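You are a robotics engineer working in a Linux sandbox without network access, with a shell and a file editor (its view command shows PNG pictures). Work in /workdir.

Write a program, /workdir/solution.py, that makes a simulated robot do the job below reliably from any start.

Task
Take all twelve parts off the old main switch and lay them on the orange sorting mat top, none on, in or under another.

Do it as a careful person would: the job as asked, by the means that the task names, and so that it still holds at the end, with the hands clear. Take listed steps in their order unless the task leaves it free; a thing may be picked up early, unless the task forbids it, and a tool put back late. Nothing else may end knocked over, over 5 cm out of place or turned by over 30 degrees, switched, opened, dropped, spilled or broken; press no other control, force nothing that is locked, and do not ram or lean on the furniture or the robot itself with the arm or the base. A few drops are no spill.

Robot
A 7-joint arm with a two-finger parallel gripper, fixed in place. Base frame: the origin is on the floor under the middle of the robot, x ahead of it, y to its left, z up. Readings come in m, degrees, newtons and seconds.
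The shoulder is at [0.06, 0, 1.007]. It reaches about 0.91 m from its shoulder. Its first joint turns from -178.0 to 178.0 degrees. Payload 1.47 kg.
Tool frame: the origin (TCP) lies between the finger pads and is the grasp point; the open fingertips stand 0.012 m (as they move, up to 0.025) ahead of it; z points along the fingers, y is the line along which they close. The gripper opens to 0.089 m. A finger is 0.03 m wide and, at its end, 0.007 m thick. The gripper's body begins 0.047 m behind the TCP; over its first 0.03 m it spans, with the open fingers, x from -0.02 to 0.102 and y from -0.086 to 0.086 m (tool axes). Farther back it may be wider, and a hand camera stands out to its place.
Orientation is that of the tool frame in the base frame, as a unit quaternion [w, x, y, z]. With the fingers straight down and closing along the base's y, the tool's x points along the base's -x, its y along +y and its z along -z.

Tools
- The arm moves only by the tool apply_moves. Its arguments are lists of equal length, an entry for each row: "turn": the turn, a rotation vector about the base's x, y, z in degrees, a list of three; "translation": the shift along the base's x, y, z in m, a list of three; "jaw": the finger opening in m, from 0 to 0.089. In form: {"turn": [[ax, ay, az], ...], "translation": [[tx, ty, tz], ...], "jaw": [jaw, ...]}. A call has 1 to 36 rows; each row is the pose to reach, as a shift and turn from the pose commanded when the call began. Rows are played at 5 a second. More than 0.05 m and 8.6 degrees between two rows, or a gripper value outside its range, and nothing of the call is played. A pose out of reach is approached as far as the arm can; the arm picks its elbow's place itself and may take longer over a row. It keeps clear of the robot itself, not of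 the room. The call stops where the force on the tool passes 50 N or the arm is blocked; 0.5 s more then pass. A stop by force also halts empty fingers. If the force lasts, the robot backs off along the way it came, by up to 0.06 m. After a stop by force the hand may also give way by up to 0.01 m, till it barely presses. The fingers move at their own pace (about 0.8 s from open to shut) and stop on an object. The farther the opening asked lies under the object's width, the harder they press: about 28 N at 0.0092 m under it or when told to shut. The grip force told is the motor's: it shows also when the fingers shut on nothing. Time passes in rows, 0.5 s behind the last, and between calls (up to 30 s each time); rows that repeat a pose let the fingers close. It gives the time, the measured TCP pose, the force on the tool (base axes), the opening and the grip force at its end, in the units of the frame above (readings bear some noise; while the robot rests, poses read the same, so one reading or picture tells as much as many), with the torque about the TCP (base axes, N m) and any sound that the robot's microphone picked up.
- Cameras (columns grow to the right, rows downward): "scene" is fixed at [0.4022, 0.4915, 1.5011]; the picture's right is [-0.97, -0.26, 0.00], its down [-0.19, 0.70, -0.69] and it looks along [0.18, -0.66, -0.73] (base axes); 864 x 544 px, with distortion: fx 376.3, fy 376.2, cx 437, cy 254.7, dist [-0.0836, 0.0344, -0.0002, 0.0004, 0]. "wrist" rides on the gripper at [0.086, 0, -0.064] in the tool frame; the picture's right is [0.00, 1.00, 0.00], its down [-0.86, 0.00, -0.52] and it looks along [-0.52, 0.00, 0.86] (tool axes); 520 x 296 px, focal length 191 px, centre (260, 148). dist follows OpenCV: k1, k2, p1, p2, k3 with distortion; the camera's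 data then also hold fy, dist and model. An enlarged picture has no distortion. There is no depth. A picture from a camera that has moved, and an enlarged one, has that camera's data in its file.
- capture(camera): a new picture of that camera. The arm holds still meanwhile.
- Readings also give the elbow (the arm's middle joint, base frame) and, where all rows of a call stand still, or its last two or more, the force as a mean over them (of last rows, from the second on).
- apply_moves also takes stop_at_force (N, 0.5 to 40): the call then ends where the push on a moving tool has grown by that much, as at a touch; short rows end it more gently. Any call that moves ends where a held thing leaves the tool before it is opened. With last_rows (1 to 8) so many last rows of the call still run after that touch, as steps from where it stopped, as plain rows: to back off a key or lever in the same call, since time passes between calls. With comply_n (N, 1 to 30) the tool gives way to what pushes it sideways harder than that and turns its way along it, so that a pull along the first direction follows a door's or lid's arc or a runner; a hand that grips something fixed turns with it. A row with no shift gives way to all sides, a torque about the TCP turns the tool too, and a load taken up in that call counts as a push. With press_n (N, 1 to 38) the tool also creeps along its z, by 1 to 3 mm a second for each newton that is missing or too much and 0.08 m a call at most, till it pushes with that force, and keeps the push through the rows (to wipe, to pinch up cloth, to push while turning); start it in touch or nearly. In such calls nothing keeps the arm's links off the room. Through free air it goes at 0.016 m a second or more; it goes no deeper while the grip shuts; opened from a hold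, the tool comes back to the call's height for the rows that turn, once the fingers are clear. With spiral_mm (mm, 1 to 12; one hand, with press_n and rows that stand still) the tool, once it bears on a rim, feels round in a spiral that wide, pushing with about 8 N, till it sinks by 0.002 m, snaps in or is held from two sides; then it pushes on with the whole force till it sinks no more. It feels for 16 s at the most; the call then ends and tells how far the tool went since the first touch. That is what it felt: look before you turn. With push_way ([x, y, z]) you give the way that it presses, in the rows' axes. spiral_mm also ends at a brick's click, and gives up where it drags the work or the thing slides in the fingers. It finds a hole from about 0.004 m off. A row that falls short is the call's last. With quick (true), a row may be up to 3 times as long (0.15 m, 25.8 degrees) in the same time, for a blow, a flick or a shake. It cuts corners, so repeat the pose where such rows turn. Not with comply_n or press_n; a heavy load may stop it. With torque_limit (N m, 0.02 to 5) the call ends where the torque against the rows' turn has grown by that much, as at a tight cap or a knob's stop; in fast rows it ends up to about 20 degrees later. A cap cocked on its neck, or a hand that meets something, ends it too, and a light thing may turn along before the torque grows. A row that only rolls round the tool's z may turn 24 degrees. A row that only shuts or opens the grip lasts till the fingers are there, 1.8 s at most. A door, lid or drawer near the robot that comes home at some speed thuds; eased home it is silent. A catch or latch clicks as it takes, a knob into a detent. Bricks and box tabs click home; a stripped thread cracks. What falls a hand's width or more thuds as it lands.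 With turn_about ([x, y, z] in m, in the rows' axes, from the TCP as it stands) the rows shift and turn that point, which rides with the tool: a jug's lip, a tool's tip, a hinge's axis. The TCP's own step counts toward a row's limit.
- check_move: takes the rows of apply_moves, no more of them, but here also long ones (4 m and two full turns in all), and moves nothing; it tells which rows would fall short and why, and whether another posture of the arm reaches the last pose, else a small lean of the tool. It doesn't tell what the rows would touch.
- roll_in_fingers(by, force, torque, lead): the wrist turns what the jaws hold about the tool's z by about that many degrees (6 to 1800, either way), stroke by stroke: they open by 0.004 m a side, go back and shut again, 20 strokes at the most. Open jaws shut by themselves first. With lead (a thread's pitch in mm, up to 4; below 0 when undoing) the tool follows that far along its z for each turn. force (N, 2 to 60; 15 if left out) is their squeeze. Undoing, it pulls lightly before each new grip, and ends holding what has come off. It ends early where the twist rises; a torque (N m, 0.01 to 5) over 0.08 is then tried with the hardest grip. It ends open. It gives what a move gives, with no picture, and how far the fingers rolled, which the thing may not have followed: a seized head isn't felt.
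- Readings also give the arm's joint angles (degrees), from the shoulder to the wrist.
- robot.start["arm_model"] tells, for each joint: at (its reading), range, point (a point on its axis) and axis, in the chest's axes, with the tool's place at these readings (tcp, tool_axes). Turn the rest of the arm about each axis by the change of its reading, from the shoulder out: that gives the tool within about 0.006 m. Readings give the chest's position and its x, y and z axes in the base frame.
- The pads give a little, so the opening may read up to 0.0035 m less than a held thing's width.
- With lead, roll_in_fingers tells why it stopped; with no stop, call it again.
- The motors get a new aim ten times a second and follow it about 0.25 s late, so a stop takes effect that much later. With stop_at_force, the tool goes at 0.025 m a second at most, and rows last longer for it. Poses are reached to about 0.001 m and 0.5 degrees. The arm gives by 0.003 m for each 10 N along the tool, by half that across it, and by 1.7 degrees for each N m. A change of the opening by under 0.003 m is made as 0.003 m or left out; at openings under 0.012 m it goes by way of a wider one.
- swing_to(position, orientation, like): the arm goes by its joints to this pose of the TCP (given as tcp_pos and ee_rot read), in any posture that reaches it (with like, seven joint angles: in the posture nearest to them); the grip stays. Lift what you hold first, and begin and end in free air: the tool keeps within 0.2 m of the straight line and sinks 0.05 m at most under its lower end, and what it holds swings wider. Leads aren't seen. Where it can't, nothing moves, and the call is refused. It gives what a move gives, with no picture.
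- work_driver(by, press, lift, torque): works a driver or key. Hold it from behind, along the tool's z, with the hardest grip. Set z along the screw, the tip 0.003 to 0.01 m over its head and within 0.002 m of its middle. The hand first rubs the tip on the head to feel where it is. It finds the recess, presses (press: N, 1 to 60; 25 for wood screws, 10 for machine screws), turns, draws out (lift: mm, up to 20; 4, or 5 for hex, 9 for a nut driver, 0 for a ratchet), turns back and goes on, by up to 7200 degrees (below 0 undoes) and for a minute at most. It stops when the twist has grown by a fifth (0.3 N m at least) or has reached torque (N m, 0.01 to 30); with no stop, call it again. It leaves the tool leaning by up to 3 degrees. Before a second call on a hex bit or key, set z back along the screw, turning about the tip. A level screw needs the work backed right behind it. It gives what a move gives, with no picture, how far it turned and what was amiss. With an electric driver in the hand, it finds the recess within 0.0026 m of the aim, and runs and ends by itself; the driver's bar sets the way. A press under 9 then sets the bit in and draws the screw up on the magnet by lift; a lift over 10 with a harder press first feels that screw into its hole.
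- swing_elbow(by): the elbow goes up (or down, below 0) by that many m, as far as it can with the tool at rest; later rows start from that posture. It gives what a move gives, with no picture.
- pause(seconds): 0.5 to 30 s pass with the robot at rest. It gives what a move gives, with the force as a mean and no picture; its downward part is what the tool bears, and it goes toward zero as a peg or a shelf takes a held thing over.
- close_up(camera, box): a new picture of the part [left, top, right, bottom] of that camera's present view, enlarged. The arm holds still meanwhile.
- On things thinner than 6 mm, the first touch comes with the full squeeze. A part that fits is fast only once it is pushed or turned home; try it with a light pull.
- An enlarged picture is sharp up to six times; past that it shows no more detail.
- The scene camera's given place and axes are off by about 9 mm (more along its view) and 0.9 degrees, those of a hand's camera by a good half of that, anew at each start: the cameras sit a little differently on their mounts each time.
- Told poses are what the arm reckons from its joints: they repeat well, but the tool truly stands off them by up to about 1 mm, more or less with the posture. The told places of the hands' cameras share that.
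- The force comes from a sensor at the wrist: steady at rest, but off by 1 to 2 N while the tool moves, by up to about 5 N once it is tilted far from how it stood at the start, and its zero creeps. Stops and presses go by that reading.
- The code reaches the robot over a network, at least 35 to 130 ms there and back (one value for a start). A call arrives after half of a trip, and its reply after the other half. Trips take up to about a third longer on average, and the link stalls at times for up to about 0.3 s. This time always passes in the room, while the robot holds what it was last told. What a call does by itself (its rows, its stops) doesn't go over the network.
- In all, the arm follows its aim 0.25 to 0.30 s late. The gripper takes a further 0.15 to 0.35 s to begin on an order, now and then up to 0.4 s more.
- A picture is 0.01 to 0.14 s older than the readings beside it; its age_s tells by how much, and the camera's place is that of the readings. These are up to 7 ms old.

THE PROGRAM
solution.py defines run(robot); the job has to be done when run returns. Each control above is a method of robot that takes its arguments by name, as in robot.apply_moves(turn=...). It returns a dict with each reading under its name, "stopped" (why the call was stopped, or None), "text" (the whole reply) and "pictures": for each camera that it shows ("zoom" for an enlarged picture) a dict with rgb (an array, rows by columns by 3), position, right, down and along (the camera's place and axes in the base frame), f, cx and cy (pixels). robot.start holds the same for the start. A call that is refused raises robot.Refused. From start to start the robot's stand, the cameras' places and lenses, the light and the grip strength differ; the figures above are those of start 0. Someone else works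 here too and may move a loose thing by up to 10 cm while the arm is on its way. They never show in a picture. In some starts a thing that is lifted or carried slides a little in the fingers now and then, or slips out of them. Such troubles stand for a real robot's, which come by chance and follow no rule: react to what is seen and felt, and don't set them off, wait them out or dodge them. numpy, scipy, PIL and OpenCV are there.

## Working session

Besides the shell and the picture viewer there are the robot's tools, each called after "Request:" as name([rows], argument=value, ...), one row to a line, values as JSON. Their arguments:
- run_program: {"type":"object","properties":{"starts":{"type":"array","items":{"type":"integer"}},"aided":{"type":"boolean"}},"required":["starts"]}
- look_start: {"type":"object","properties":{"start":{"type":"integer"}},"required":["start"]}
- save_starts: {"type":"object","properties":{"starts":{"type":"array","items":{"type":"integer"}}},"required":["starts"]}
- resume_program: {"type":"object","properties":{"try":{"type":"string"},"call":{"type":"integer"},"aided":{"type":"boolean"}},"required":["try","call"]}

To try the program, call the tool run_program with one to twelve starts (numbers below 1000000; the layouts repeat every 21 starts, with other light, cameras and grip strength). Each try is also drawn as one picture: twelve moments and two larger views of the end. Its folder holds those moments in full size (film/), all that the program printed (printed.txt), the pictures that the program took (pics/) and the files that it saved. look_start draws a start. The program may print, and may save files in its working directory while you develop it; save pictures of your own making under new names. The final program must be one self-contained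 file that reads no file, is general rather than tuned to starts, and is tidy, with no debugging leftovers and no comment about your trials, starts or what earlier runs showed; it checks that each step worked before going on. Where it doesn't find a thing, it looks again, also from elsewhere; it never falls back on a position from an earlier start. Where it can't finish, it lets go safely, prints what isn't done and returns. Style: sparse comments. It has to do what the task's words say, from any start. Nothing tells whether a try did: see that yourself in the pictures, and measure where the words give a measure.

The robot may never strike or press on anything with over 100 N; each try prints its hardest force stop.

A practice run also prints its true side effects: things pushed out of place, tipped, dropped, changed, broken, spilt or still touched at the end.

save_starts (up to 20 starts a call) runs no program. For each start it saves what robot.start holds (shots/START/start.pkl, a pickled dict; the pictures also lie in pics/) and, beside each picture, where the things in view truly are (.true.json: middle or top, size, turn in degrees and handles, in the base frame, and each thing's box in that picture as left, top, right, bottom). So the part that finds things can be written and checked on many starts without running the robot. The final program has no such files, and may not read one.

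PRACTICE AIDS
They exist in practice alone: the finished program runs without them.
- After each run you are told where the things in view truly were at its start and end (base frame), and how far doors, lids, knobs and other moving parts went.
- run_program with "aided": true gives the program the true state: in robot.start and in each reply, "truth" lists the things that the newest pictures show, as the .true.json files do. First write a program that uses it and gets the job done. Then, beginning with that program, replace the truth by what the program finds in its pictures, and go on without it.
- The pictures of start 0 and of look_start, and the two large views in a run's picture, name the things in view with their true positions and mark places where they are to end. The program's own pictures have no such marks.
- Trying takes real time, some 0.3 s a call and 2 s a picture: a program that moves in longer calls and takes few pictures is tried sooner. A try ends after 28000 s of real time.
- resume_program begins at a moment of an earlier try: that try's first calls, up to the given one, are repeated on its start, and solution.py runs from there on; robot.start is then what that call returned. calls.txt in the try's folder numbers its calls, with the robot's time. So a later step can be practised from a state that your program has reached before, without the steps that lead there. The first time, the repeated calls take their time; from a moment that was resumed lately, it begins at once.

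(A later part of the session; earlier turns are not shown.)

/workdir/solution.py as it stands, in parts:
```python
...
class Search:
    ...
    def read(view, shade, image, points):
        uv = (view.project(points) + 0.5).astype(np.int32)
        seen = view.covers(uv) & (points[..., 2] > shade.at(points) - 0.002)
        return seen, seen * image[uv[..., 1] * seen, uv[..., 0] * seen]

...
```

```bash
cd /workdir && sed -n 900,1263p solution.py
```

```text
LOOKOUTS = [(np.array([x, y, 1.15]), hand(0, 20))
            for x, y in ((0.56, 0.0), (0.56, 0.15), (0.56, -0.2), (0.5, 0.3), (0.64, 0.0), (0.44, -0.08))]


class Job:
    def __init__(self, robot):
        self.robot, self.arm = robot, Arm(robot)
        self.random = np.random.default_rng(0)
        self.parts, self.stations, self.height_error = [], [], 0.0
        self.switch = self.mat = self.fixture = self.inside = self.clutter = self.grey = None

    # ---- getting to know the bench

    def travel(self, goal, jaw=None):
        """Up, across and down."""
        arm = self.arm
        height = max(arm.p[2], goal[0][2], self.switch.origin[2] + 0.125)
        corners = [(np.r_[p[:2], height], R) for p, R in ((arm.p, arm.R), goal)]
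        for _ in range(2):
            if arm.p[2] < height - 0.01:
                arm.move(within_reach(*corners[0], corners[0][0]))
            if arm.move(within_reach(*corners[1], corners[1][0]), goal, jaw=jaw):
                return
        raise Trouble("the arm could not get there: " + str(arm.reply["stopped"]))

    def rise(self, height):
        arm, p = self.arm, np.r_[self.arm.p[:2], self.switch.origin[2] + height]
        if arm.p[2] < p[2] - 0.03:
            arm.move(within_reach(p, arm.R, p))

    def straighten(self):
        """Goes over the switch in one and the same posture, from which the arm repeats its poses best."""
        p = self.switch.origin * [0.9, 0.9, 1] + 0.29 * UP
        self.rise(0.29)
        self.arm.swing(p, hand(heading(p - SHOULDER), 10))

    def find_switch(self):
        """Looks out till two views agree on the switch, and measures it; gives those views of the bench."""
        arm, surveys, sightings = self.arm, [], []
        arm.shift(max(1.12 - arm.p[2], 0) * UP)
        for lookout in LOOKOUTS:
            arm.swing(*lookout)
            view = arm.look()
            surveys.append(view.picture)
            fresh = [(view, uv, yaw) for uv, yaw in spot_switch(view)]
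            for (_, uv, yaw), (*earlier, earlier_yaw) in itertools.product(fresh, sightings):
                top = crossing([(view, uv), earlier])
                if norm(view.project(top) - uv) < 5 and abs(wrap(yaw - earlier_yaw, 180)) < 25 \
                        and 0.35 < norm(top - SHOULDER) < 0.87 and 0.3 < view.position[2] - top[2] < 0.65:
                    self.switch = Frame(top - RIVET_Z * UP, yaw)
                    if self.measure_switch():
                        return [View(picture, arm.mount) for picture in surveys]
                    self.travel(lookout)
            sightings += fresh
        raise Trouble("the switch was not found")

    def measure_switch(self):
        """Looks at the rivets from all stations, which also shows how the camera sits."""
        arm, pictures, self.stations = self.arm, [], []
        arm.mount = np.zeros(6)
        self.straighten()
        for yaw, lean, distance, offset in SWITCH_STATIONS:
            top = self.switch.world([0, 0, RIVET_Z])
            pose = aimed(top + offset, hand(yaw, lean), distance)
            self.travel(pose)
            pictures.append(self.add_station(pose, top - 0.015 * UP, (0.17, 0.42)).picture)
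            sightings = [(picture, find_rivets(View(picture, arm.mount), self.switch)) for picture in pictures]
            if any(rivets for _, rivets in sightings):
                self.switch, arm.mount, error = fit_switch(sightings, self.switch)
        return sum(bool(rivets) for _, rivets in sightings) >= 3 and error < 1.5

    def add_station(self, pose, target, sizes):
        views = [self.arm.look(target, size) for size in sizes]
        self.stations.append((pose, target, [(size, view.picture) for size, view in zip(sizes, views)]))
        return views[0]

    def find_mat(self, survey):
        z = self.switch.origin[2] + MAT_Z
        found = find_mat(survey, z)
        for lookout in LOOKOUTS:
            if found:
                self.travel(aimed(found[0].origin, hand(0, 16), 0.42))
                found = find_mat(self.arm.look(), z)
                if found and found[1]:
                    break
            else:
                self.travel(lookout)
                found = find_mat(self.arm.look(), z)
        else:
            raise Trouble("the sorting mat was not found")
        self.mat = found[0]
        for yaw, lean, distance, offset in MAT_STATIONS:
            pose = aimed(self.mat.origin + offset, hand(yaw, lean), distance)
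            self.travel(pose)
            self.add_station(pose, self.mat.origin, (0.32,))

    def map_bench(self, surveys):
        bench = self.switch.origin[2]
        self.fixture = Relief((self.switch.origin + self.mat.origin) / 2 - [0.3, 0.5, 0], np.full((1000, 650), bench))
        cells = self.fixture.surface()
        beyond = (abs(self.mat.local(cells)[..., :2]) - MAT_SIZE / 2).max(-1)
        self.fixture.values[beyond < 0.005] = bench + RIM_Z
        self.fixture.values[beyond < 0] = bench + MAT_Z
        self.inside = Relief(self.fixture.corner, -beyond)
        local = self.switch.local(cells)[..., :2]
        for x, y, *half, height in FIXTURE:
            self.fixture.values[(abs(local - [x, y]) < half).all(-1)] = bench + height
        for handle in find_handles(surveys, Frame(self.switch.origin + (DRIVER_Z - 0.01) * UP)):
            self.fixture.values[np.linalg.norm((cells - handle)[..., :2], axis=-1) < 0.032] = bench + DRIVER_Z
        self.parts = [Part(shape, self.switch.world(seat), self.switch.R) for shape, seat in SEATS]
        self.clutter = np.zeros(beyond.shape, bool)
        top = View(self.stations[0][2][0][1], self.arm.mount)
        plate = top.project(self.switch.world(lattice([-0.051, 0.051], np.linspace(-0.06, 0.06, 40), [0.006])))
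        self.grey = np.float32([np.median(sample(tint, plate)) for tint in tints(top.rgb)])

    # ---- keeping track of the parts

    def others(self, part):
        return [other for other in self.parts if other is not part and other.state != LOST]

    def compare(self, stations):
        comparisons = []
        for pose, target, pictures in stations:
            self.travel(pose, jaw=OPEN)
            ground = np.r_[target[:2], self.switch.origin[2]]
            comparisons += [Comparison(self.arm.look(target, size), View(before, self.arm.mount), ground, self.grey)
                            for size, before in pictures]
        return comparisons

    def search(self, part, comparisons):
        known = self.others(part)
        relief = self.fixture.bearing(known)
        vacated = [other.skin(other.seat) for other in self.parts if other.state != SEATED]
        return Search(part.shape, relief, [(c.view, relief.shade(c.view.position),
                                            *c.evidence(part.shape.metal, vacated, known)) for c in comparisons])

    def note(self, part, p, R, fit):
        part.p, part.R = p, R
        apart = all(part.gap(other) > 0.003 for other in self.others(part))
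        part.state = LAID if fit > SURE and apart and self.inside.at(part.skin()).min() > 0.002 else LOOSE
        part.left_seat |= part.state == LAID

    def check_mat(self, comparisons, closely):
        """Looks whether everything laid down still lies there, and notes what takes up room."""
        for part in self.parts:
            if part.state == LAID:
                search = self.search(part, comparisons)
                if closely or search.fit(part.p, part.R) < SURE:
                    p, R, fit = search.polish(part.p, part.R)
                    part.state = LOST
                    if fit > SURE:
                        self.note(part, p, R, fit)
        top = comparisons[-1]
        changed = morph(top.change > 0.2, cv2.MORPH_OPEN, 1).astype(np.float32)
        self.clutter = sample(changed, top.view.project(self.fixture.surface())) > 0.5

    def confirm(self, part):
        comparisons = self.compare(self.stations[-1:])
        p, R, fit = self.search(part, comparisons).around(part.p, [(part.p, part.R)])
        if fit > SURE:
            self.note(part, p, R, fit)
        self.check_mat(comparisons, closely=False)

    def best_find(self, part, comparisons):
        """The likeliest pose, its fit, and whether the part is rather still in its seat."""
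        search = self.search(part, comparisons)
        hints = [other.seat for other in self.parts if other.shape is part.shape] + [(part.p, part.R)]
        finds = [search.around(place, [hint for hint in hints if norm((hint[0] - place)[:2]) < part.shape.radius])
                 for place in search.likely_places()]
        p, R, fit = max(finds, key=lambda find: find[2] * part.credit(find[0]), default=(part.p, part.R, 0.0))
        in_its_hole = part.shape is SCREW and norm((p - part.seat[0])[:2]) < 0.005
        seated = in_its_hole or fit * part.credit(p) <= max(SURE, 1.1 * search.fit(*part.seat))
        return p, R, fit, seated and not part.left_seat and part.failures < 2 * PATIENCE

    def look_around(self):
        """Looks from all stations for the parts that are neither seated nor laid down, the clearest first."""
        self.straighten()
        comparisons = self.compare(self.stations)
        self.check_mat(comparisons[-len(MAT_STATIONS):], closely=True)
        missing = [part for part in self.parts if part.state in (LOST, LOOSE)]
        for part in missing:
            part.state = LOST
        while missing:
            part, p, R, fit, seated = max(((part, *self.best_find(part, comparisons)) for part in missing),
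                                          key=lambda find: find[3] + 0.05 * (norm(find[1] - find[0].p) < 0.005))
            missing.remove(part)
            if seated:
                (part.p, part.R), part.state = part.seat, SEATED
            elif fit > (SURE if self.next_part() else DOUBTFUL):
                self.note(part, p, R, fit)

    # ---- handling

    def feel_down(self, goal, force):
        """Goes to the pose till something is touched; tells how far short it stopped."""
        arm = self.arm
        for _ in range(3):
            start = arm.p
            if arm.move(goal, step=0.003, stop_at_force=force):
                return 0.0
            if arm.reply["contact_force"][2] > 0.7 * force or norm(arm.p - start) < 0.001 \
                    or norm(arm.p - goal[0]) < 0.007:
                break
        return norm(arm.p - goal[0])

    def close_on(self, part, least):
        arm, opening = self.arm, self.arm.jaw
        arm.move(jaw=0.0)
        if arm.width < max(EMPTY, least):
            if not arm.holding:
                part.misses.append(part.p)
                part.left_seat |= part.state == SEATED
            part.state = LOST
            arm.move(jaw=opening)
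            raise Trouble(f"the grip missed the {part.shape.name}")

    def unscrew(self, part):
        """Rolls the screw out by its head, with the fingertips just over the strap."""
        arm, foot = self.arm, part.seat[0] + 0.006 * UP
        p, R = within_reach(foot + FINGER_END * UP, hand(self.switch.yaw + 30 * (part.failures % 2)), foot)
        self.travel((p + 0.015 * UP, R), jaw=0.02)
        if self.feel_down((p - 0.005 * UP, R), 3) > 0.008:
            raise Trouble("the fingers did not get round the screw's head")
        self.height_error = np.clip(arm.p[2] - p[2], -0.0025, 0.002)
        p = np.r_[p[:2], arm.p[2] + 0.0006]
        for _ in range(8):
            arm.move((p, arm.R), jaw=0.02, step=0.002)
            self.close_on(part, 0.007)
            arm.move(jaw=0.02)
            reply = arm.restart(self.robot.roll_in_fingers(by=-900, force=25, lead=-1000 * PITCH))
            if reply["grasp_force"] > 5 and 0.007 < arm.width < 0.0125:
                arm.jaw = 0.0
                part.p = part.seat[0] + (THREAD + arm.p[2] - p[2] - 0.001) * UP
                return
            arm.move(jaw=0.02)
        raise Trouble("the screw did not come out")

    def approach(self, part, p, R, opening):
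        """Brings the fingers over the part; gives the way back from the pose."""
        back = unit(UP - R[:, 1] * R[2, 1])
        start = p + back * (part.top() + 0.012 - (p + fingers(opening) @ R.T)[:, 2].min())
        self.travel(within_reach(start, R, start), jaw=opening)
        return back

    def grip(self, part, p, R, width, opening):
        back = self.approach(part, p, R, opening)
        short = self.feel_down((p + self.height_error * UP, R), 4)
        if short > 0.006:
            part.state = LOST
            raise Trouble(f"the fingers did not get round the {part.shape.name}")
        if short:
            self.arm.shift(0.0008 * back)
        self.close_on(part, width - 0.012 if part.state == SEATED else 0)

    def drag(self, part, p, R, stroke):
        self.approach(part, p, R, 0.0)
        self.feel_down((p - 0.003 * UP, R), 2.5)
        part.state = LOST
        self.arm.shift(stroke, step=0.002, press_n=3, push_way=[0, 0, -1], stop_at_force=12)

    def carry(self, part, rest, load, relief, clearance):
        arm, R = self.arm, self.arm.R
        part.state = LOST
        for extra in (0, 0.015, 0.03):
            path = low_path([(arm.p, arm.R)] + arm.rows([rest], 0.015, 7.0), load, arm.width, relief, clearance + extra)
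            lifted = arm.move(path[0], step=0.005, stop_at_force=25) and arm.holding
            if lifted and arm.move(*path[1:]) and arm.holding:
                part.p, part.R = rest[0] + rest[1] @ load.mean(0), rest[1] @ R.T @ part.R
                return self.set_down(rest[0][2] - 0.004)
            arm.move()
            if not (lifted and arm.holding):
                break
        if arm.holding:
            raise Trouble(f"the {part.shape.name} is stuck")
        raise Slip(f"the {part.shape.name} slipped from the fingers")

    def set_down(self, lowest):
        arm = self.arm
        self.feel_down((np.r_[arm.p[:2], lowest], arm.R), 2.5)
        arm.move(jaw=min(arm.width + RELEASE, OPEN))

    def let_go(self):
        """Sets down whatever is held where the hand is."""
        if self.arm.holding:
            self.set_down(self.switch.origin[2] + FINGER_END)

    def stand_clear(self):
        if self.switch:
            self.let_go()
            self.rise(0.25)

    def room(self, part):
        taken = self.fixture.bearing(self.others(part)).values > self.fixture.values
        return Relief(self.fixture.corner,
                      np.minimum(distance_to(taken | self.clutter) * Relief.STEP, self.inside.values))

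    def transfer(self, part):
        arm, relief, room = self.arm, self.fixture.bearing(self.others(part)), self.room(part)
        source = self.switch.origin - 0.3 * unit(self.switch.origin * [1, 1, 0])
        if part.shape is SCREW and part.state == SEATED:
            self.straighten()
            self.unscrew(part)
            width = arm.width
            rest, load = plan_rest(part, arm.p, arm.R, width + RELEASE, self.mat, room, source)
        else:
            grip = plan_grip(part, relief, self.switch.yaw, self.random)
            if grip is None or part.failures >= part.drag_at:
                return self.make_room(part, relief)
            p, R, width, _ = grip
            rest, load = plan_rest(part, p, R, width + RELEASE, self.mat, room, source)
            self.straighten()
            self.grip(part, *grip)
        self.carry(part, rest, load, relief, 0.009 if abs(arm.width - width) < 0.003 else 0.022)
        self.confirm(part)

    def make_room(self, part, relief):
        """A hemmed-in part first waits for its neighbours to go; then it is drawn into the open."""
        part.failures = max(part.failures + 1, PATIENCE)
        part.drag_at = part.failures + 2
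        if part.state == LOOSE and part.failures > PATIENCE:
            drag = plan_drag(part, relief, self.switch.yaw, self.random)
            self.straighten()
            self.drag(part, *drag)

    def next_part(self):
        """Strays first, then the switch from the top down; what keeps failing has to wait."""
        turns = []
        for part in self.parts:
            if part.state in (SEATED, LOOSE) and part.failures < 4 * PATIENCE:
                above = [other.state for other in self.others(part) if other.lies_on(part)]
                if part.state == LOOSE or SEATED not in above:
                    turns.append((part.failures / PATIENCE + 0.9 * (part.state == SEATED) + 2 * bool(above), part))
        return min(turns, key=lambda turn: turn[0])[1] if turns else None

    def work(self):
        surveys = self.find_switch()
        self.find_mat(surveys[0])
        self.map_bench(surveys)
        for _ in range(70):
            part, last_reply = self.next_part(), self.arm.reply
            if part is None:
                break
            try:
                self.transfer(part)
            except (Trouble, self.robot.Refused) as trouble:
                print(trouble)
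                part.failures += 0.5 if isinstance(trouble, Slip) else 1
                self.let_go()
            if all(other.state == LAID for other in self.parts):
                self.check_mat(self.compare(self.stations[-len(MAT_STATIONS):]), closely=True)
            if self.arm.reply is not last_reply and any(other.state in (LOST, LOOSE) for other in self.parts):
                self.look_around()


def run(robot):
    job = Job(robot)
    try:
        job.work()
    except (Trouble, robot.Refused) as trouble:
        print("Stopped:", trouble)
    job.stand_clear()
    undone = [f"{part.shape.name} {part.state}" for part in job.parts if part.state != LAID]
    print("Not done: " + ", ".join(undone) if undone else
          "All twelve parts lie on the mat." if job.parts else "Not done: no part was taken off.")
```

```bash
cd /workdir && python3 - <<'E'
import ast,re,collections
src=open('solution.py').read()
t=ast.parse(src)
names=set()
for n in ast.walk(t):
    if isinstance(n,(ast.FunctionDef,ast.ClassDef)): names.add(n.name)
for n in t.body:
    if isinstance(n,ast.Assign):
        for x in ast.walk(n.targets[0]):
            if isinstance(x,ast.Name): names.add(x.id)
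    if isinstance(n,(ast.Import,ast.ImportFrom)):
        for a in n.names: names.add(a.asname or a.name)
for n in ast.walk(t):
    if isinstance(n,ast.Attribute) and isinstance(n.ctx,ast.Store): names.add(n.attr)
for k in sorted(names):
    c=len(re.findall(r'\b'+k+r'\b',src))
    if c<2: print('unused',k)
# unused locals
for f in ast.walk(t):
    if isinstance(f,ast.FunctionDef):
        st=collections.Counter();ld=collections.Counter()
        for x in ast.walk(f):
            if isinstance(x,ast.Name):
                (st if isinstance(x.ctx,ast.Store) else ld)[x.id]+=1
        for a in f.args.args: st[a.arg]+=1
        for k in st:
            if not ld[k] and k not in('_','self'): print(f.name,'local unused',k)
print(re.findall(r'open\(|imwrite|truth|pickle',src))
E
cp solution.py dev/final_v1.py; md5sum solution.py
```

```text
unused run
[]
17dbb6e6c7019aa8604d51c1aa26083d  solution.py
```

Request:
run_program(starts=[40,41,42,43,44,45,46,47,48,49,50,51])

```text
start 40: the program ran to its end; ended at 764 s after 195 calls; force stops 0; side effects: none; picture: runs/028_start40/film.png
truly, at the start (base frame, m): orange sorting mat top top [0.565, -0.185, 0.754], turned -90.0 degrees; steel strap middle [0.58, 0.1, 0.81], turned -90.0 degrees; brass terminal middle [0.553, 0.13, 0.781], turned -90.0 degrees; brass terminal middle [0.553, 0.1, 0.781], turned -90.0 degrees; brass terminal middle [0.553, 0.07, 0.781], turned -90.0 degrees; copper bridge middle [0.58, 0.13, 0.788], turned -90.0 degrees; copper bridge middle [0.58, 0.1, 0.788], turned -90.0 degrees; copper bridge middle [0.58, 0.07, 0.788], turned -90.0 degrees; strap screw middle [0.58, 0.153, 0.808], turned -90.0 degrees; yellow cross screwdriver middle [0.583, 0.276, 0.862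], turned -109.0 degrees
truly, at the end (base frame, m): orange sorting mat top top [0.565, -0.185, 0.754], turned -90.0 degrees; steel strap middle [0.592, -0.256, 0.758], turned -90.0 degrees; brass terminal middle [0.579, -0.082, 0.765], turned -90.0 degrees; brass terminal middle [0.562, -0.148, 0.765], turned -90.0 degrees; brass terminal middle [0.526, -0.256, 0.765], turned -90.0 degrees; brass terminal middle [0.47, -0.196, 0.765], turned -90.0 degrees; brass terminal middle [0.472, -0.262, 0.765], turned 0.0 degrees; brass terminal middle [0.526, -0.214, 0.765], turned -90.0 degrees; copper bridge middle [0.645, -0.091, 0.76], turned -90.0 degrees; copper bridge middle [0.645, -0.157, 0.76], turned -90.0 degrees; copper bridge middle [0.526, -0.309, 0.76], turned -89.0 degrees; strap screw middle [0.651, -0.251, 0.758], turned -4.0 degrees; strap screw middle [0.646, -0.305, 0.758], turned 179.0 degrees
All twelve parts lie on the mat.

start 41: the program ran to its end; ended at 799 s after 195 calls; force stops 0; side effects: none; picture: runs/028_start41/film.png
truly, at the start (base frame, m): orange sorting mat top top [0.615, -0.235, 0.754], turned -90.0 degrees; steel strap middle [0.63, 0.05, 0.81], turned -90.0 degrees; brass terminal middle [0.603, 0.08, 0.781], turned -90.0 degrees; brass terminal middle [0.603, 0.05, 0.781], turned -90.0 degrees; brass terminal middle [0.603, 0.02, 0.781], turned -90.0 degrees; brass terminal middle [0.657, 0.08, 0.781], turned -90.0 degrees; brass terminal middle [0.657, 0.05, 0.781], turned -90.0 degrees; brass terminal middle [0.657, 0.02, 0.781], turned -90.0 degrees; copper bridge middle [0.63, 0.08, 0.788], turned -90.0 degrees; copper bridge middle [0.63, 0.05, 0.788], turned -90.0 degrees; copper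 bridge middle [0.63, 0.02, 0.788], turned -90.0 degrees; strap screw middle [0.63, 0.103, 0.808], turned -90.0 degrees; strap screw middle [0.63, -0.003, 0.808], turned -90.0 degrees
truly, at the end (base frame, m): orange sorting mat top top [0.615, -0.235, 0.754], turned -90.0 degrees; steel strap middle [0.642, -0.306, 0.758], turned -90.0 degrees; brass terminal middle [0.582, -0.145, 0.765], turned -90.0 degrees; brass terminal middle [0.63, -0.151, 0.765], turned -90.0 degrees; brass terminal middle [0.696, -0.144, 0.765], turned -90.0 degrees; brass terminal middle [0.528, -0.169, 0.765], turned -90.0 degrees; brass terminal middle [0.54, -0.228, 0.765], turned -90.0 degrees; brass terminal middle [0.606, -0.205, 0.765], turned -90.0 degrees; copper bridge middle [0.57, -0.289, 0.76], turned -90.0 degrees; copper bridge middle [0.69, -0.207, 0.76], turned -89.0 degrees; copper bridge middle [0.552, -0.359, 0.76], turned -90.0 degrees; strap screw middle [0.7, -0.301, 0.758], turned 177.0 degrees; strap screw middle [0.695, -0.356, 0.758], turned 177.0 degrees
All twelve parts lie on the mat.

start 42: the program ran to its end; ended at 902 s after 256 calls; force stops 0; side effects: none; picture: runs/028_start42/film.png
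truly, at the start (base frame, m): orange sorting mat top top [0.715, -0.185, 0.754], turned -90.0 degrees; steel strap middle [0.73, 0.1, 0.81], turned -90.0 degrees; brass terminal middle [0.703, 0.13, 0.781], turned -90.0 degrees; brass terminal middle [0.703, 0.1, 0.781], turned -90.0 degrees; brass terminal middle [0.703, 0.07, 0.781], turned -90.0 degrees; brass terminal middle [0.757, 0.13, 0.781], turned -90.0 degrees; brass terminal middle [0.757, 0.1, 0.781], turned -90.0 degrees; brass terminal middle [0.757, 0.07, 0.781], turned -90.0 degrees; copper bridge middle [0.73, 0.13, 0.788], turned -90.0 degrees; copper bridge middle [0.73, 0.1, 0.788], turned -90.0 degrees; copper bridge middle [0.73, 0.07, 0.788], turned -90.0 degrees; strap screw middle [0.73, 0.153, 0.808], turned -90.0 degrees; strap screw middle [0.73, 0.047, 0.808], turned -90.0 degrees; yellow cross screwdriver middle [0.733, 0.276, 0.862], turned -109.0 degrees
truly, at the end (base frame, m): orange sorting mat top top [0.715, -0.185, 0.754], turned -90.0 degrees; steel strap middle [0.675, -0.238, 0.758], turned -94.0 degrees; brass terminal middle [0.628, -0.165, 0.765], turned -90.0 degrees; brass terminal middle [0.622, -0.231, 0.762], turned -90.0 degrees; brass terminal middle [0.616, -0.291, 0.765], turned -179.0 degrees; brass terminal middle [0.641, -0.105, 0.765], turned -90.0 degrees; brass terminal middle [0.706, -0.068, 0.765], turned -90.0 degrees; brass terminal middle [0.694, -0.135, 0.765], turned -90.0 degrees; copper bridge middle [0.726, -0.213, 0.76], turned 0.0 degrees; copper bridge middle [0.777, -0.112, 0.76], turned -89.0 degrees; copper bridge middle [0.803, -0.19, 0.76], turned 180.0 degrees; strap screw middle [0.77, -0.249, 0.758], turned -179.0 degrees; strap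 screw middle [0.766, -0.303, 0.758], turned 178.0 degrees
the strap slipped from the fingers
the terminal slipped from the fingers
All twelve parts lie on the mat.

start 43: the program ran to its end; ended at 790 s after 196 calls; force stops 0; side effects: none; picture: runs/028_start43/film.png
truly, at the start (base frame, m): orange sorting mat top top [0.615, -0.335, 0.754], turned -90.0 degrees; steel strap middle [0.63, -0.05, 0.81], turned -90.0 degrees; brass terminal middle [0.603, -0.02, 0.781], turned -90.0 degrees; brass terminal middle [0.603, -0.05, 0.781], turned -90.0 degrees; brass terminal middle [0.603, -0.08, 0.781], turned -90.0 degrees; brass terminal middle [0.657, -0.02, 0.781], turned -90.0 degrees; brass terminal middle [0.657, -0.05, 0.781], turned -90.0 degrees; brass terminal middle [0.657, -0.08, 0.781], turned -90.0 degrees; copper bridge middle [0.63, -0.02, 0.788], turned -90.0 degrees; copper bridge middle [0.63, -0.05, 0.788], turned -90.0 degrees; copper bridge middle [0.63, -0.08, 0.788], turned -90.0 degrees; strap screw middle [0.63, 0.003, 0.808], turned -90.0 degrees; strap screw middle [0.63, -0.103, 0.808], turned -90.0 degrees; yellow cross screwdriver middle [0.633, 0.126, 0.862], turned -109.0 degrees
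truly, at the end (base frame, m): orange sorting mat top top [0.615, -0.335, 0.754], turned -90.0 degrees; steel strap middle [0.683, -0.354, 0.758], turned -90.0 degrees; brass terminal middle [0.521, -0.396, 0.765], turned -90.0 degrees; brass terminal middle [0.551, -0.335, 0.765], turned -90.0 degrees; brass terminal middle [0.618, -0.329, 0.765], turned -90.0 degrees; brass terminal middle [0.557, -0.276, 0.765], turned -90.0 degrees; brass terminal middle [0.611, -0.239, 0.765], turned -90.0 degrees; brass terminal middle [0.617, -0.287, 0.765], turned -90.0 degrees; copper bridge middle [0.695, -0.242, 0.76], turned -90.0 degrees; copper bridge middle [0.611, -0.385, 0.76], turned -90.0 degrees; copper bridge middle [0.575, -0.451, 0.76], turned -90.0 degrees; strap screw middle [0.641, -0.455, 0.758], turned 175.0 degrees; strap screw middle [0.7, -0.454, 0.758], turned 177.0 degrees
All twelve parts lie on the mat.

start 44: the program ran to its end; ended at 952 s after 310 calls; force stops 0; side effects: none; picture: runs/028_start44/film.png
truly, at the start (base frame, m): orange sorting mat top top [0.665, -0.185, 0.754], turned -90.0 degrees; steel strap middle [0.68, 0.1, 0.81], turned -90.0 degrees; brass terminal middle [0.653, 0.13, 0.781], turned -90.0 degrees; brass terminal middle [0.653, 0.1, 0.781], turned -90.0 degrees; brass terminal middle [0.653, 0.07, 0.781], turned -90.0 degrees; brass terminal middle [0.707, 0.13, 0.781], turned -90.0 degrees; brass terminal middle [0.707, 0.1, 0.781], turned -90.0 degrees; brass terminal middle [0.707, 0.07, 0.781], turned -90.0 degrees; copper bridge middle [0.68, 0.13, 0.788], turned -90.0 degrees; copper bridge middle [0.68, 0.1, 0.788], turned -90.0 degrees; copper bridge middle [0.68, 0.07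, 0.788], turned -90.0 degrees; yellow cross screwdriver middle [0.683, 0.276, 0.862], turned -109.0 degrees
truly, at the end (base frame, m): orange sorting mat top top [0.665, -0.185, 0.754], turned -90.0 degrees; steel strap middle [0.687, -0.128, 0.758], turned -90.0 degrees; brass terminal middle [0.763, -0.118, 0.765], turned -90.0 degrees; brass terminal middle [0.686, -0.239, 0.765], turned -90.0 degrees; brass terminal middle [0.578, -0.226, 0.765], turned -90.0 degrees; brass terminal middle [0.625, -0.245, 0.761], turned -90.0 degrees; brass terminal middle [0.753, -0.183, 0.765], turned 0.0 degrees; brass terminal middle [0.661, -0.045, 0.761], turned 90.0 degrees; copper bridge middle [0.596, -0.3, 0.76], turned -90.0 degrees; copper bridge middle [0.686, -0.299, 0.76], turned -90.0 degrees; copper bridge middle [0.629, -0.152, 0.76], turned -90.0 degrees; strap screw middle [0.748, -0.249, 0.758], turned 179.0 degrees; strap screw middle [0.747, -0.303, 0.758], turned 177.0 degrees
the strap slipped from the fingers
the bridge slipped from the fingers
the terminal slipped from the fingers
the bridge slipped from the fingers
the terminal slipped from the fingers
All twelve parts lie on the mat.

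start 45: the program ran to its end; ended at 837 s after 224 calls; force stops 0; side effects: none; picture: runs/028_start45/film.png
truly, at the start (base frame, m): orange sorting mat top top [0.715, -0.335, 0.754], turned -90.0 degrees; steel strap middle [0.73, -0.05, 0.81], turned -90.0 degrees; brass terminal middle [0.703, -0.02, 0.781], turned -90.0 degrees; brass terminal middle [0.703, -0.05, 0.781], turned -90.0 degrees; brass terminal middle [0.703, -0.08, 0.781], turned -90.0 degrees; copper bridge middle [0.73, -0.02, 0.788], turned -90.0 degrees; copper bridge middle [0.73, -0.05, 0.788], turned -90.0 degrees; copper bridge middle [0.73, -0.08, 0.788], turned -90.0 degrees
truly, at the end (base frame, m): orange sorting mat top top [0.715, -0.335, 0.754], turned -90.0 degrees; steel strap middle [0.647, -0.406, 0.758], turned -90.0 degrees; brass terminal middle [0.651, -0.291, 0.765], turned -90.0 degrees; brass terminal middle [0.701, -0.309, 0.765], turned -90.0 degrees; brass terminal middle [0.675, -0.231, 0.765], turned -90.0 degrees; brass terminal middle [0.743, -0.214, 0.765], turned 0.0 degrees; brass terminal middle [0.725, -0.262, 0.765], turned -90.0 degrees; brass terminal middle [0.616, -0.231, 0.765], turned -90.0 degrees; copper bridge middle [0.804, -0.388, 0.76], turned 0.0 degrees; copper bridge middle [0.724, -0.401, 0.76], turned -90.0 degrees; copper bridge middle [0.804, -0.298, 0.76], turned -179.0 degrees; strap screw middle [0.698, -0.456, 0.758], turned 177.0 degrees; strap screw middle [0.762, -0.447, 0.758], turned -92.0 degrees
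the bridge slipped from the fingers
All twelve parts lie on the mat.

start 46: the program ran to its end; ended at 965 s after 277 calls; force stops 0; side effects: none; picture: runs/028_start46/film.png
truly, at the start (base frame, m): orange sorting mat top top [0.565, -0.285, 0.754], turned -90.0 degrees; steel strap middle [0.58, 0.0, 0.81], turned -90.0 degrees; brass terminal middle [0.553, 0.03, 0.781], turned -90.0 degrees; brass terminal middle [0.553, 0.0, 0.781], turned -90.0 degrees; brass terminal middle [0.553, -0.03, 0.781], turned -90.0 degrees; brass terminal middle [0.607, 0.03, 0.781], turned -90.0 degrees; brass terminal middle [0.607, 0.0, 0.781], turned -90.0 degrees; brass terminal middle [0.607, -0.03, 0.781], turned -90.0 degrees; copper bridge middle [0.58, 0.03, 0.788], turned -90.0 degrees; copper bridge middle [0.58, 0.0, 0.788], turned -90.0 degrees; copper bridge middle [0.58, -0.03, 0.788], turned -90.0 degrees; strap screw middle [0.58, 0.053, 0.808], turned -90.0 degrees; strap screw middle [0.58, -0.053, 0.808], turned -90.0 degrees
truly, at the end (base frame, m): orange sorting mat top top [0.565, -0.285, 0.754], turned -90.0 degrees; steel strap middle [0.649, -0.301, 0.758], turned -90.0 degrees; brass terminal middle [0.539, -0.277, 0.765], turned -90.0 degrees; brass terminal middle [0.66, -0.182, 0.762], turned -90.0 degrees; brass terminal middle [0.588, -0.282, 0.765], turned -90.0 degrees; brass terminal middle [0.485, -0.271, 0.765], turned -90.0 degrees; brass terminal middle [0.588, -0.235, 0.765], turned -90.0 degrees; brass terminal middle [0.499, -0.337, 0.765], turned -90.0 degrees; copper bridge middle [0.582, -0.34, 0.76], turned -90.0 degrees; copper bridge middle [0.581, -0.161, 0.76], turned -90.0 degrees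; copper bridge middle [0.528, -0.398, 0.76], turned -90.0 degrees; strap screw middle [0.592, -0.404, 0.758], turned 180.0 degrees; strap screw middle [0.648, -0.402, 0.758], turned 177.0 degrees
the strap slipped from the fingers
the bridge slipped from the fingers
the terminal slipped from the fingers
All twelve parts lie on the mat.

start 47: the program ran to its end; ended at 804 s after 195 calls; force stops 0; side effects: none; picture: runs/028_start47/film.png
truly, at the start (base frame, m): orange sorting mat top top [0.665, -0.285, 0.754], turned -90.0 degrees; steel strap middle [0.68, 0.0, 0.81], turned -90.0 degrees; brass terminal middle [0.653, 0.03, 0.781], turned -90.0 degrees; brass terminal middle [0.653, 0.0, 0.781], turned -90.0 degrees; brass terminal middle [0.653, -0.03, 0.781], turned -90.0 degrees; brass terminal middle [0.707, 0.03, 0.781], turned -90.0 degrees; brass terminal middle [0.707, 0.0, 0.781], turned -90.0 degrees; brass terminal middle [0.707, -0.03, 0.781], turned -90.0 degrees; copper bridge middle [0.68, 0.03, 0.788], turned -90.0 degrees; copper bridge middle [0.68, 0.0, 0.788], turned -90.0 degrees; copper bridge middle [0.68, -0.03, 0.788], turned -90.0 degrees; strap screw middle [0.68, 0.053, 0.808], turned -90.0 degrees
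truly, at the end (base frame, m): orange sorting mat top top [0.665, -0.285, 0.754], turned -90.0 degrees; steel strap middle [0.679, -0.356, 0.758], turned -90.0 degrees; brass terminal middle [0.674, -0.188, 0.765], turned -90.0 degrees; brass terminal middle [0.613, -0.297, 0.765], turned -90.0 degrees; brass terminal middle [0.613, -0.345, 0.765], turned -90.0 degrees; brass terminal middle [0.608, -0.236, 0.765], turned -90.0 degrees; brass terminal middle [0.661, -0.249, 0.765], turned -90.0 degrees; brass terminal middle [0.746, -0.171, 0.765], turned -90.0 degrees; copper bridge middle [0.745, -0.227, 0.76], turned -90.0 degrees; copper bridge middle [0.608, -0.401, 0.76], turned -91.0 degrees; copper bridge middle [0.747, -0.296, 0.76], turned -92.0 degrees; strap screw middle [0.746, -0.35, 0.758], turned 178.0 degrees; strap screw middle [0.728, -0.403, 0.758], turned 179.0 degrees
All twelve parts lie on the mat.

start 48: the program ran to its end; ended at 795 s after 195 calls; force stops 0; side effects: none; picture: runs/028_start48/film.png
truly, at the start (base frame, m): orange sorting mat top top [0.665, -0.235, 0.754], turned -90.0 degrees; steel strap middle [0.68, 0.05, 0.81], turned -90.0 degrees; brass terminal middle [0.653, 0.08, 0.781], turned -90.0 degrees; brass terminal middle [0.653, 0.05, 0.781], turned -90.0 degrees; brass terminal middle [0.653, 0.02, 0.781], turned -90.0 degrees; brass terminal middle [0.707, 0.08, 0.781], turned -90.0 degrees; brass terminal middle [0.707, 0.05, 0.781], turned -90.0 degrees; brass terminal middle [0.707, 0.02, 0.781], turned -90.0 degrees; copper bridge middle [0.68, 0.08, 0.788], turned -90.0 degrees; copper bridge middle [0.68, 0.05, 0.788], turned -90.0 degrees; copper bridge middle [0.68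, 0.02, 0.788], turned -90.0 degrees; strap screw middle [0.68, 0.103, 0.808], turned -90.0 degrees; yellow cross screwdriver middle [0.683, 0.226, 0.862], turned -109.0 degrees
truly, at the end (base frame, m): orange sorting mat top top [0.665, -0.235, 0.754], turned -90.0 degrees; steel strap middle [0.686, -0.306, 0.758], turned -90.0 degrees; brass terminal middle [0.57, -0.283, 0.765], turned -90.0 degrees; brass terminal middle [0.619, -0.247, 0.765], turned -90.0 degrees; brass terminal middle [0.619, -0.294, 0.765], turned -90.0 degrees; brass terminal middle [0.607, -0.187, 0.765], turned -90.0 degrees; brass terminal middle [0.661, -0.163, 0.765], turned -90.0 degrees; brass terminal middle [0.68, -0.21, 0.765], turned -90.0 degrees; copper bridge middle [0.746, -0.165, 0.76], turned -90.0 degrees; copper bridge middle [0.613, -0.35, 0.76], turned -90.0 degrees; copper bridge middle [0.754, -0.241, 0.76], turned 180.0 degrees; strap screw middle [0.746, -0.308, 0.758], turned 178.0 degrees; strap screw middle [0.745, -0.356, 0.758], turned 177.0 degrees
All twelve parts lie on the mat.

start 49: the program ran to its end; ended at 785 s after 195 calls; force stops 0; side effects: none; picture: runs/028_start49/film.png
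truly, at the start (base frame, m): orange sorting mat top top [0.715, -0.285, 0.754], turned -90.0 degrees; steel strap middle [0.73, 0.0, 0.81], turned -90.0 degrees; brass terminal middle [0.703, 0.03, 0.781], turned -90.0 degrees; brass terminal middle [0.703, 0.0, 0.781], turned -90.0 degrees; brass terminal middle [0.703, -0.03, 0.781], turned -90.0 degrees; brass terminal middle [0.757, 0.03, 0.781], turned -90.0 degrees; brass terminal middle [0.757, 0.0, 0.781], turned -90.0 degrees; brass terminal middle [0.757, -0.03, 0.781], turned -90.0 degrees; copper bridge middle [0.73, 0.03, 0.788], turned -90.0 degrees; copper bridge middle [0.73, 0.0, 0.788], turned -90.0 degrees; copper bridge middle [0.73, -0.03, 0.788], turned -90.0 degrees; strap screw middle [0.73, -0.053, 0.808], turned -90.0 degrees; yellow cross screwdriver middle [0.733, 0.176, 0.862], turned -109.0 degrees
truly, at the end (base frame, m): orange sorting mat top top [0.715, -0.285, 0.754], turned -90.0 degrees; steel strap middle [0.682, -0.356, 0.758], turned -90.0 degrees; brass terminal middle [0.633, -0.271, 0.765], turned -90.0 degrees; brass terminal middle [0.628, -0.332, 0.765], turned 0.0 degrees; brass terminal middle [0.635, -0.391, 0.765], turned 0.0 degrees; brass terminal middle [0.639, -0.2, 0.765], turned -90.0 degrees; brass terminal middle [0.693, -0.206, 0.765], turned -90.0 degrees; brass terminal middle [0.682, -0.26, 0.765], turned -90.0 degrees; copper bridge middle [0.778, -0.196, 0.76], turned -90.0 degrees; copper bridge middle [0.766, -0.268, 0.76], turned -90.0 degrees; copper bridge middle [0.754, -0.34, 0.76], turned -88.0 degrees; strap screw middle [0.731, -0.405, 0.758], turned 177.0 degrees; strap screw middle [0.804, -0.391, 0.758], turned -91.0 degrees
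All twelve parts lie on the mat.

start 50: the program ran to its end; ended at 768 s after 195 calls; force stops 0; side effects: none; picture: runs/028_start50/film.png
truly, at the start (base frame, m): orange sorting mat top top [0.565, -0.185, 0.754], turned -90.0 degrees; steel strap middle [0.58, 0.1, 0.81], turned -90.0 degrees; brass terminal middle [0.553, 0.13, 0.781], turned -90.0 degrees; brass terminal middle [0.553, 0.1, 0.781], turned -90.0 degrees; brass terminal middle [0.553, 0.07, 0.781], turned -90.0 degrees; brass terminal middle [0.607, 0.13, 0.781], turned -90.0 degrees; brass terminal middle [0.607, 0.1, 0.781], turned -90.0 degrees; brass terminal middle [0.607, 0.07, 0.781], turned -90.0 degrees; copper bridge middle [0.58, 0.13, 0.788], turned -90.0 degrees; copper bridge middle [0.58, 0.1, 0.788], turned -90.0 degrees; copper bridge middle [0.58, 0.07, 0.788], turned -90.0 degrees; strap screw middle [0.58, 0.153, 0.808], turned -90.0 degrees; strap screw middle [0.58, 0.047, 0.808], turned -90.0 degrees; yellow cross screwdriver middle [0.583, 0.276, 0.862], turned -109.0 degrees
truly, at the end (base frame, m): orange sorting mat top top [0.565, -0.185, 0.754], turned -90.0 degrees; steel strap middle [0.585, -0.257, 0.758], turned -90.0 degrees; brass terminal middle [0.472, -0.25, 0.765], turned -90.0 degrees; brass terminal middle [0.562, -0.154, 0.765], turned -90.0 degrees; brass terminal middle [0.519, -0.251, 0.765], turned -90.0 degrees; brass terminal middle [0.514, -0.149, 0.765], turned -90.0 degrees; brass terminal middle [0.561, -0.106, 0.765], turned -90.0 degrees; brass terminal middle [0.519, -0.21, 0.765], turned -90.0 degrees; copper bridge middle [0.645, -0.097, 0.76], turned -91.0 degrees; copper bridge middle [0.645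, -0.169, 0.76], turned -90.0 degrees; copper bridge middle [0.513, -0.307, 0.76], turned -90.0 degrees; strap screw middle [0.645, -0.25, 0.758], turned -3.0 degrees; strap screw middle [0.643, -0.304, 0.758], turned -1.0 degrees
All twelve parts lie on the mat.

start 51: the program ran to its end; ended at 817 s after 215 calls; force stops 0; side effects: none; picture: runs/028_start51/film.png
truly, at the start (base frame, m): orange sorting mat top top [0.615, -0.235, 0.754], turned -90.0 degrees; steel strap middle [0.63, 0.05, 0.81], turned -90.0 degrees; brass terminal middle [0.603, 0.08, 0.781], turned -90.0 degrees; brass terminal middle [0.603, 0.05, 0.781], turned -90.0 degrees; brass terminal middle [0.603, 0.02, 0.781], turned -90.0 degrees; copper bridge middle [0.63, 0.08, 0.788], turned -90.0 degrees; copper bridge middle [0.63, 0.05, 0.788], turned -90.0 degrees; copper bridge middle [0.63, 0.02, 0.788], turned -90.0 degrees; strap screw middle [0.63, 0.103, 0.808], turned -90.0 degrees
truly, at the end (base frame, m): orange sorting mat top top [0.615, -0.235, 0.754], turned -90.0 degrees; steel strap middle [0.697, -0.241, 0.758], turned -90.0 degrees; brass terminal middle [0.594, -0.163, 0.765], turned -90.0 degrees; brass terminal middle [0.637, -0.168, 0.765], turned -90.0 degrees; brass terminal middle [0.697, -0.136, 0.765], turned -90.0 degrees; brass terminal middle [0.54, -0.192, 0.765], turned -90.0 degrees; brass terminal middle [0.547, -0.252, 0.765], turned -90.0 degrees; brass terminal middle [0.541, -0.3, 0.765], turned -90.0 degrees; copper bridge middle [0.631, -0.229, 0.76], turned -90.0 degrees; copper bridge middle [0.625, -0.302, 0.76], turned -90.0 degrees; copper bridge middle [0.553, -0.358, 0.76], turned -88.0 degrees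; strap screw middle [0.648, -0.355, 0.758], turned 178.0 degrees; strap screw middle [0.7, -0.337, 0.758], turned 179.0 degrees
the screw slipped from the fingers
All twelve parts lie on the mat.
```

```bash
cd /workdir && ls runs/028_start44 runs/028_start44/film && cat runs/028_start44/printed.txt && grep -il "thud" runs/028_*/calls.txt; head -5 runs/028_start44/calls.txt
```

```text
runs/028_start44:
calls.txt
film
film.png
pics
printed.txt
solution.py

runs/028_start44/film:
00_0s.png
01_24s.png
02_36s.png
03_122s.png
04_253s.png
05_349s.png
06_479s.png
07_566s.png
08_629s.png
09_741s.png
10_824s.png
11_952s.png
the strap slipped from the fingers
the bridge slipped from the fingers
the terminal slipped from the fingers
the bridge slipped from the fingers
the terminal slipped from the fingers
All twelve parts lie on the mat.
1 1.4 s apply_moves
2 4.9 s swing_to
3 5.0 s capture
4 8.9 s swing_to
5 8.9 s capture
```

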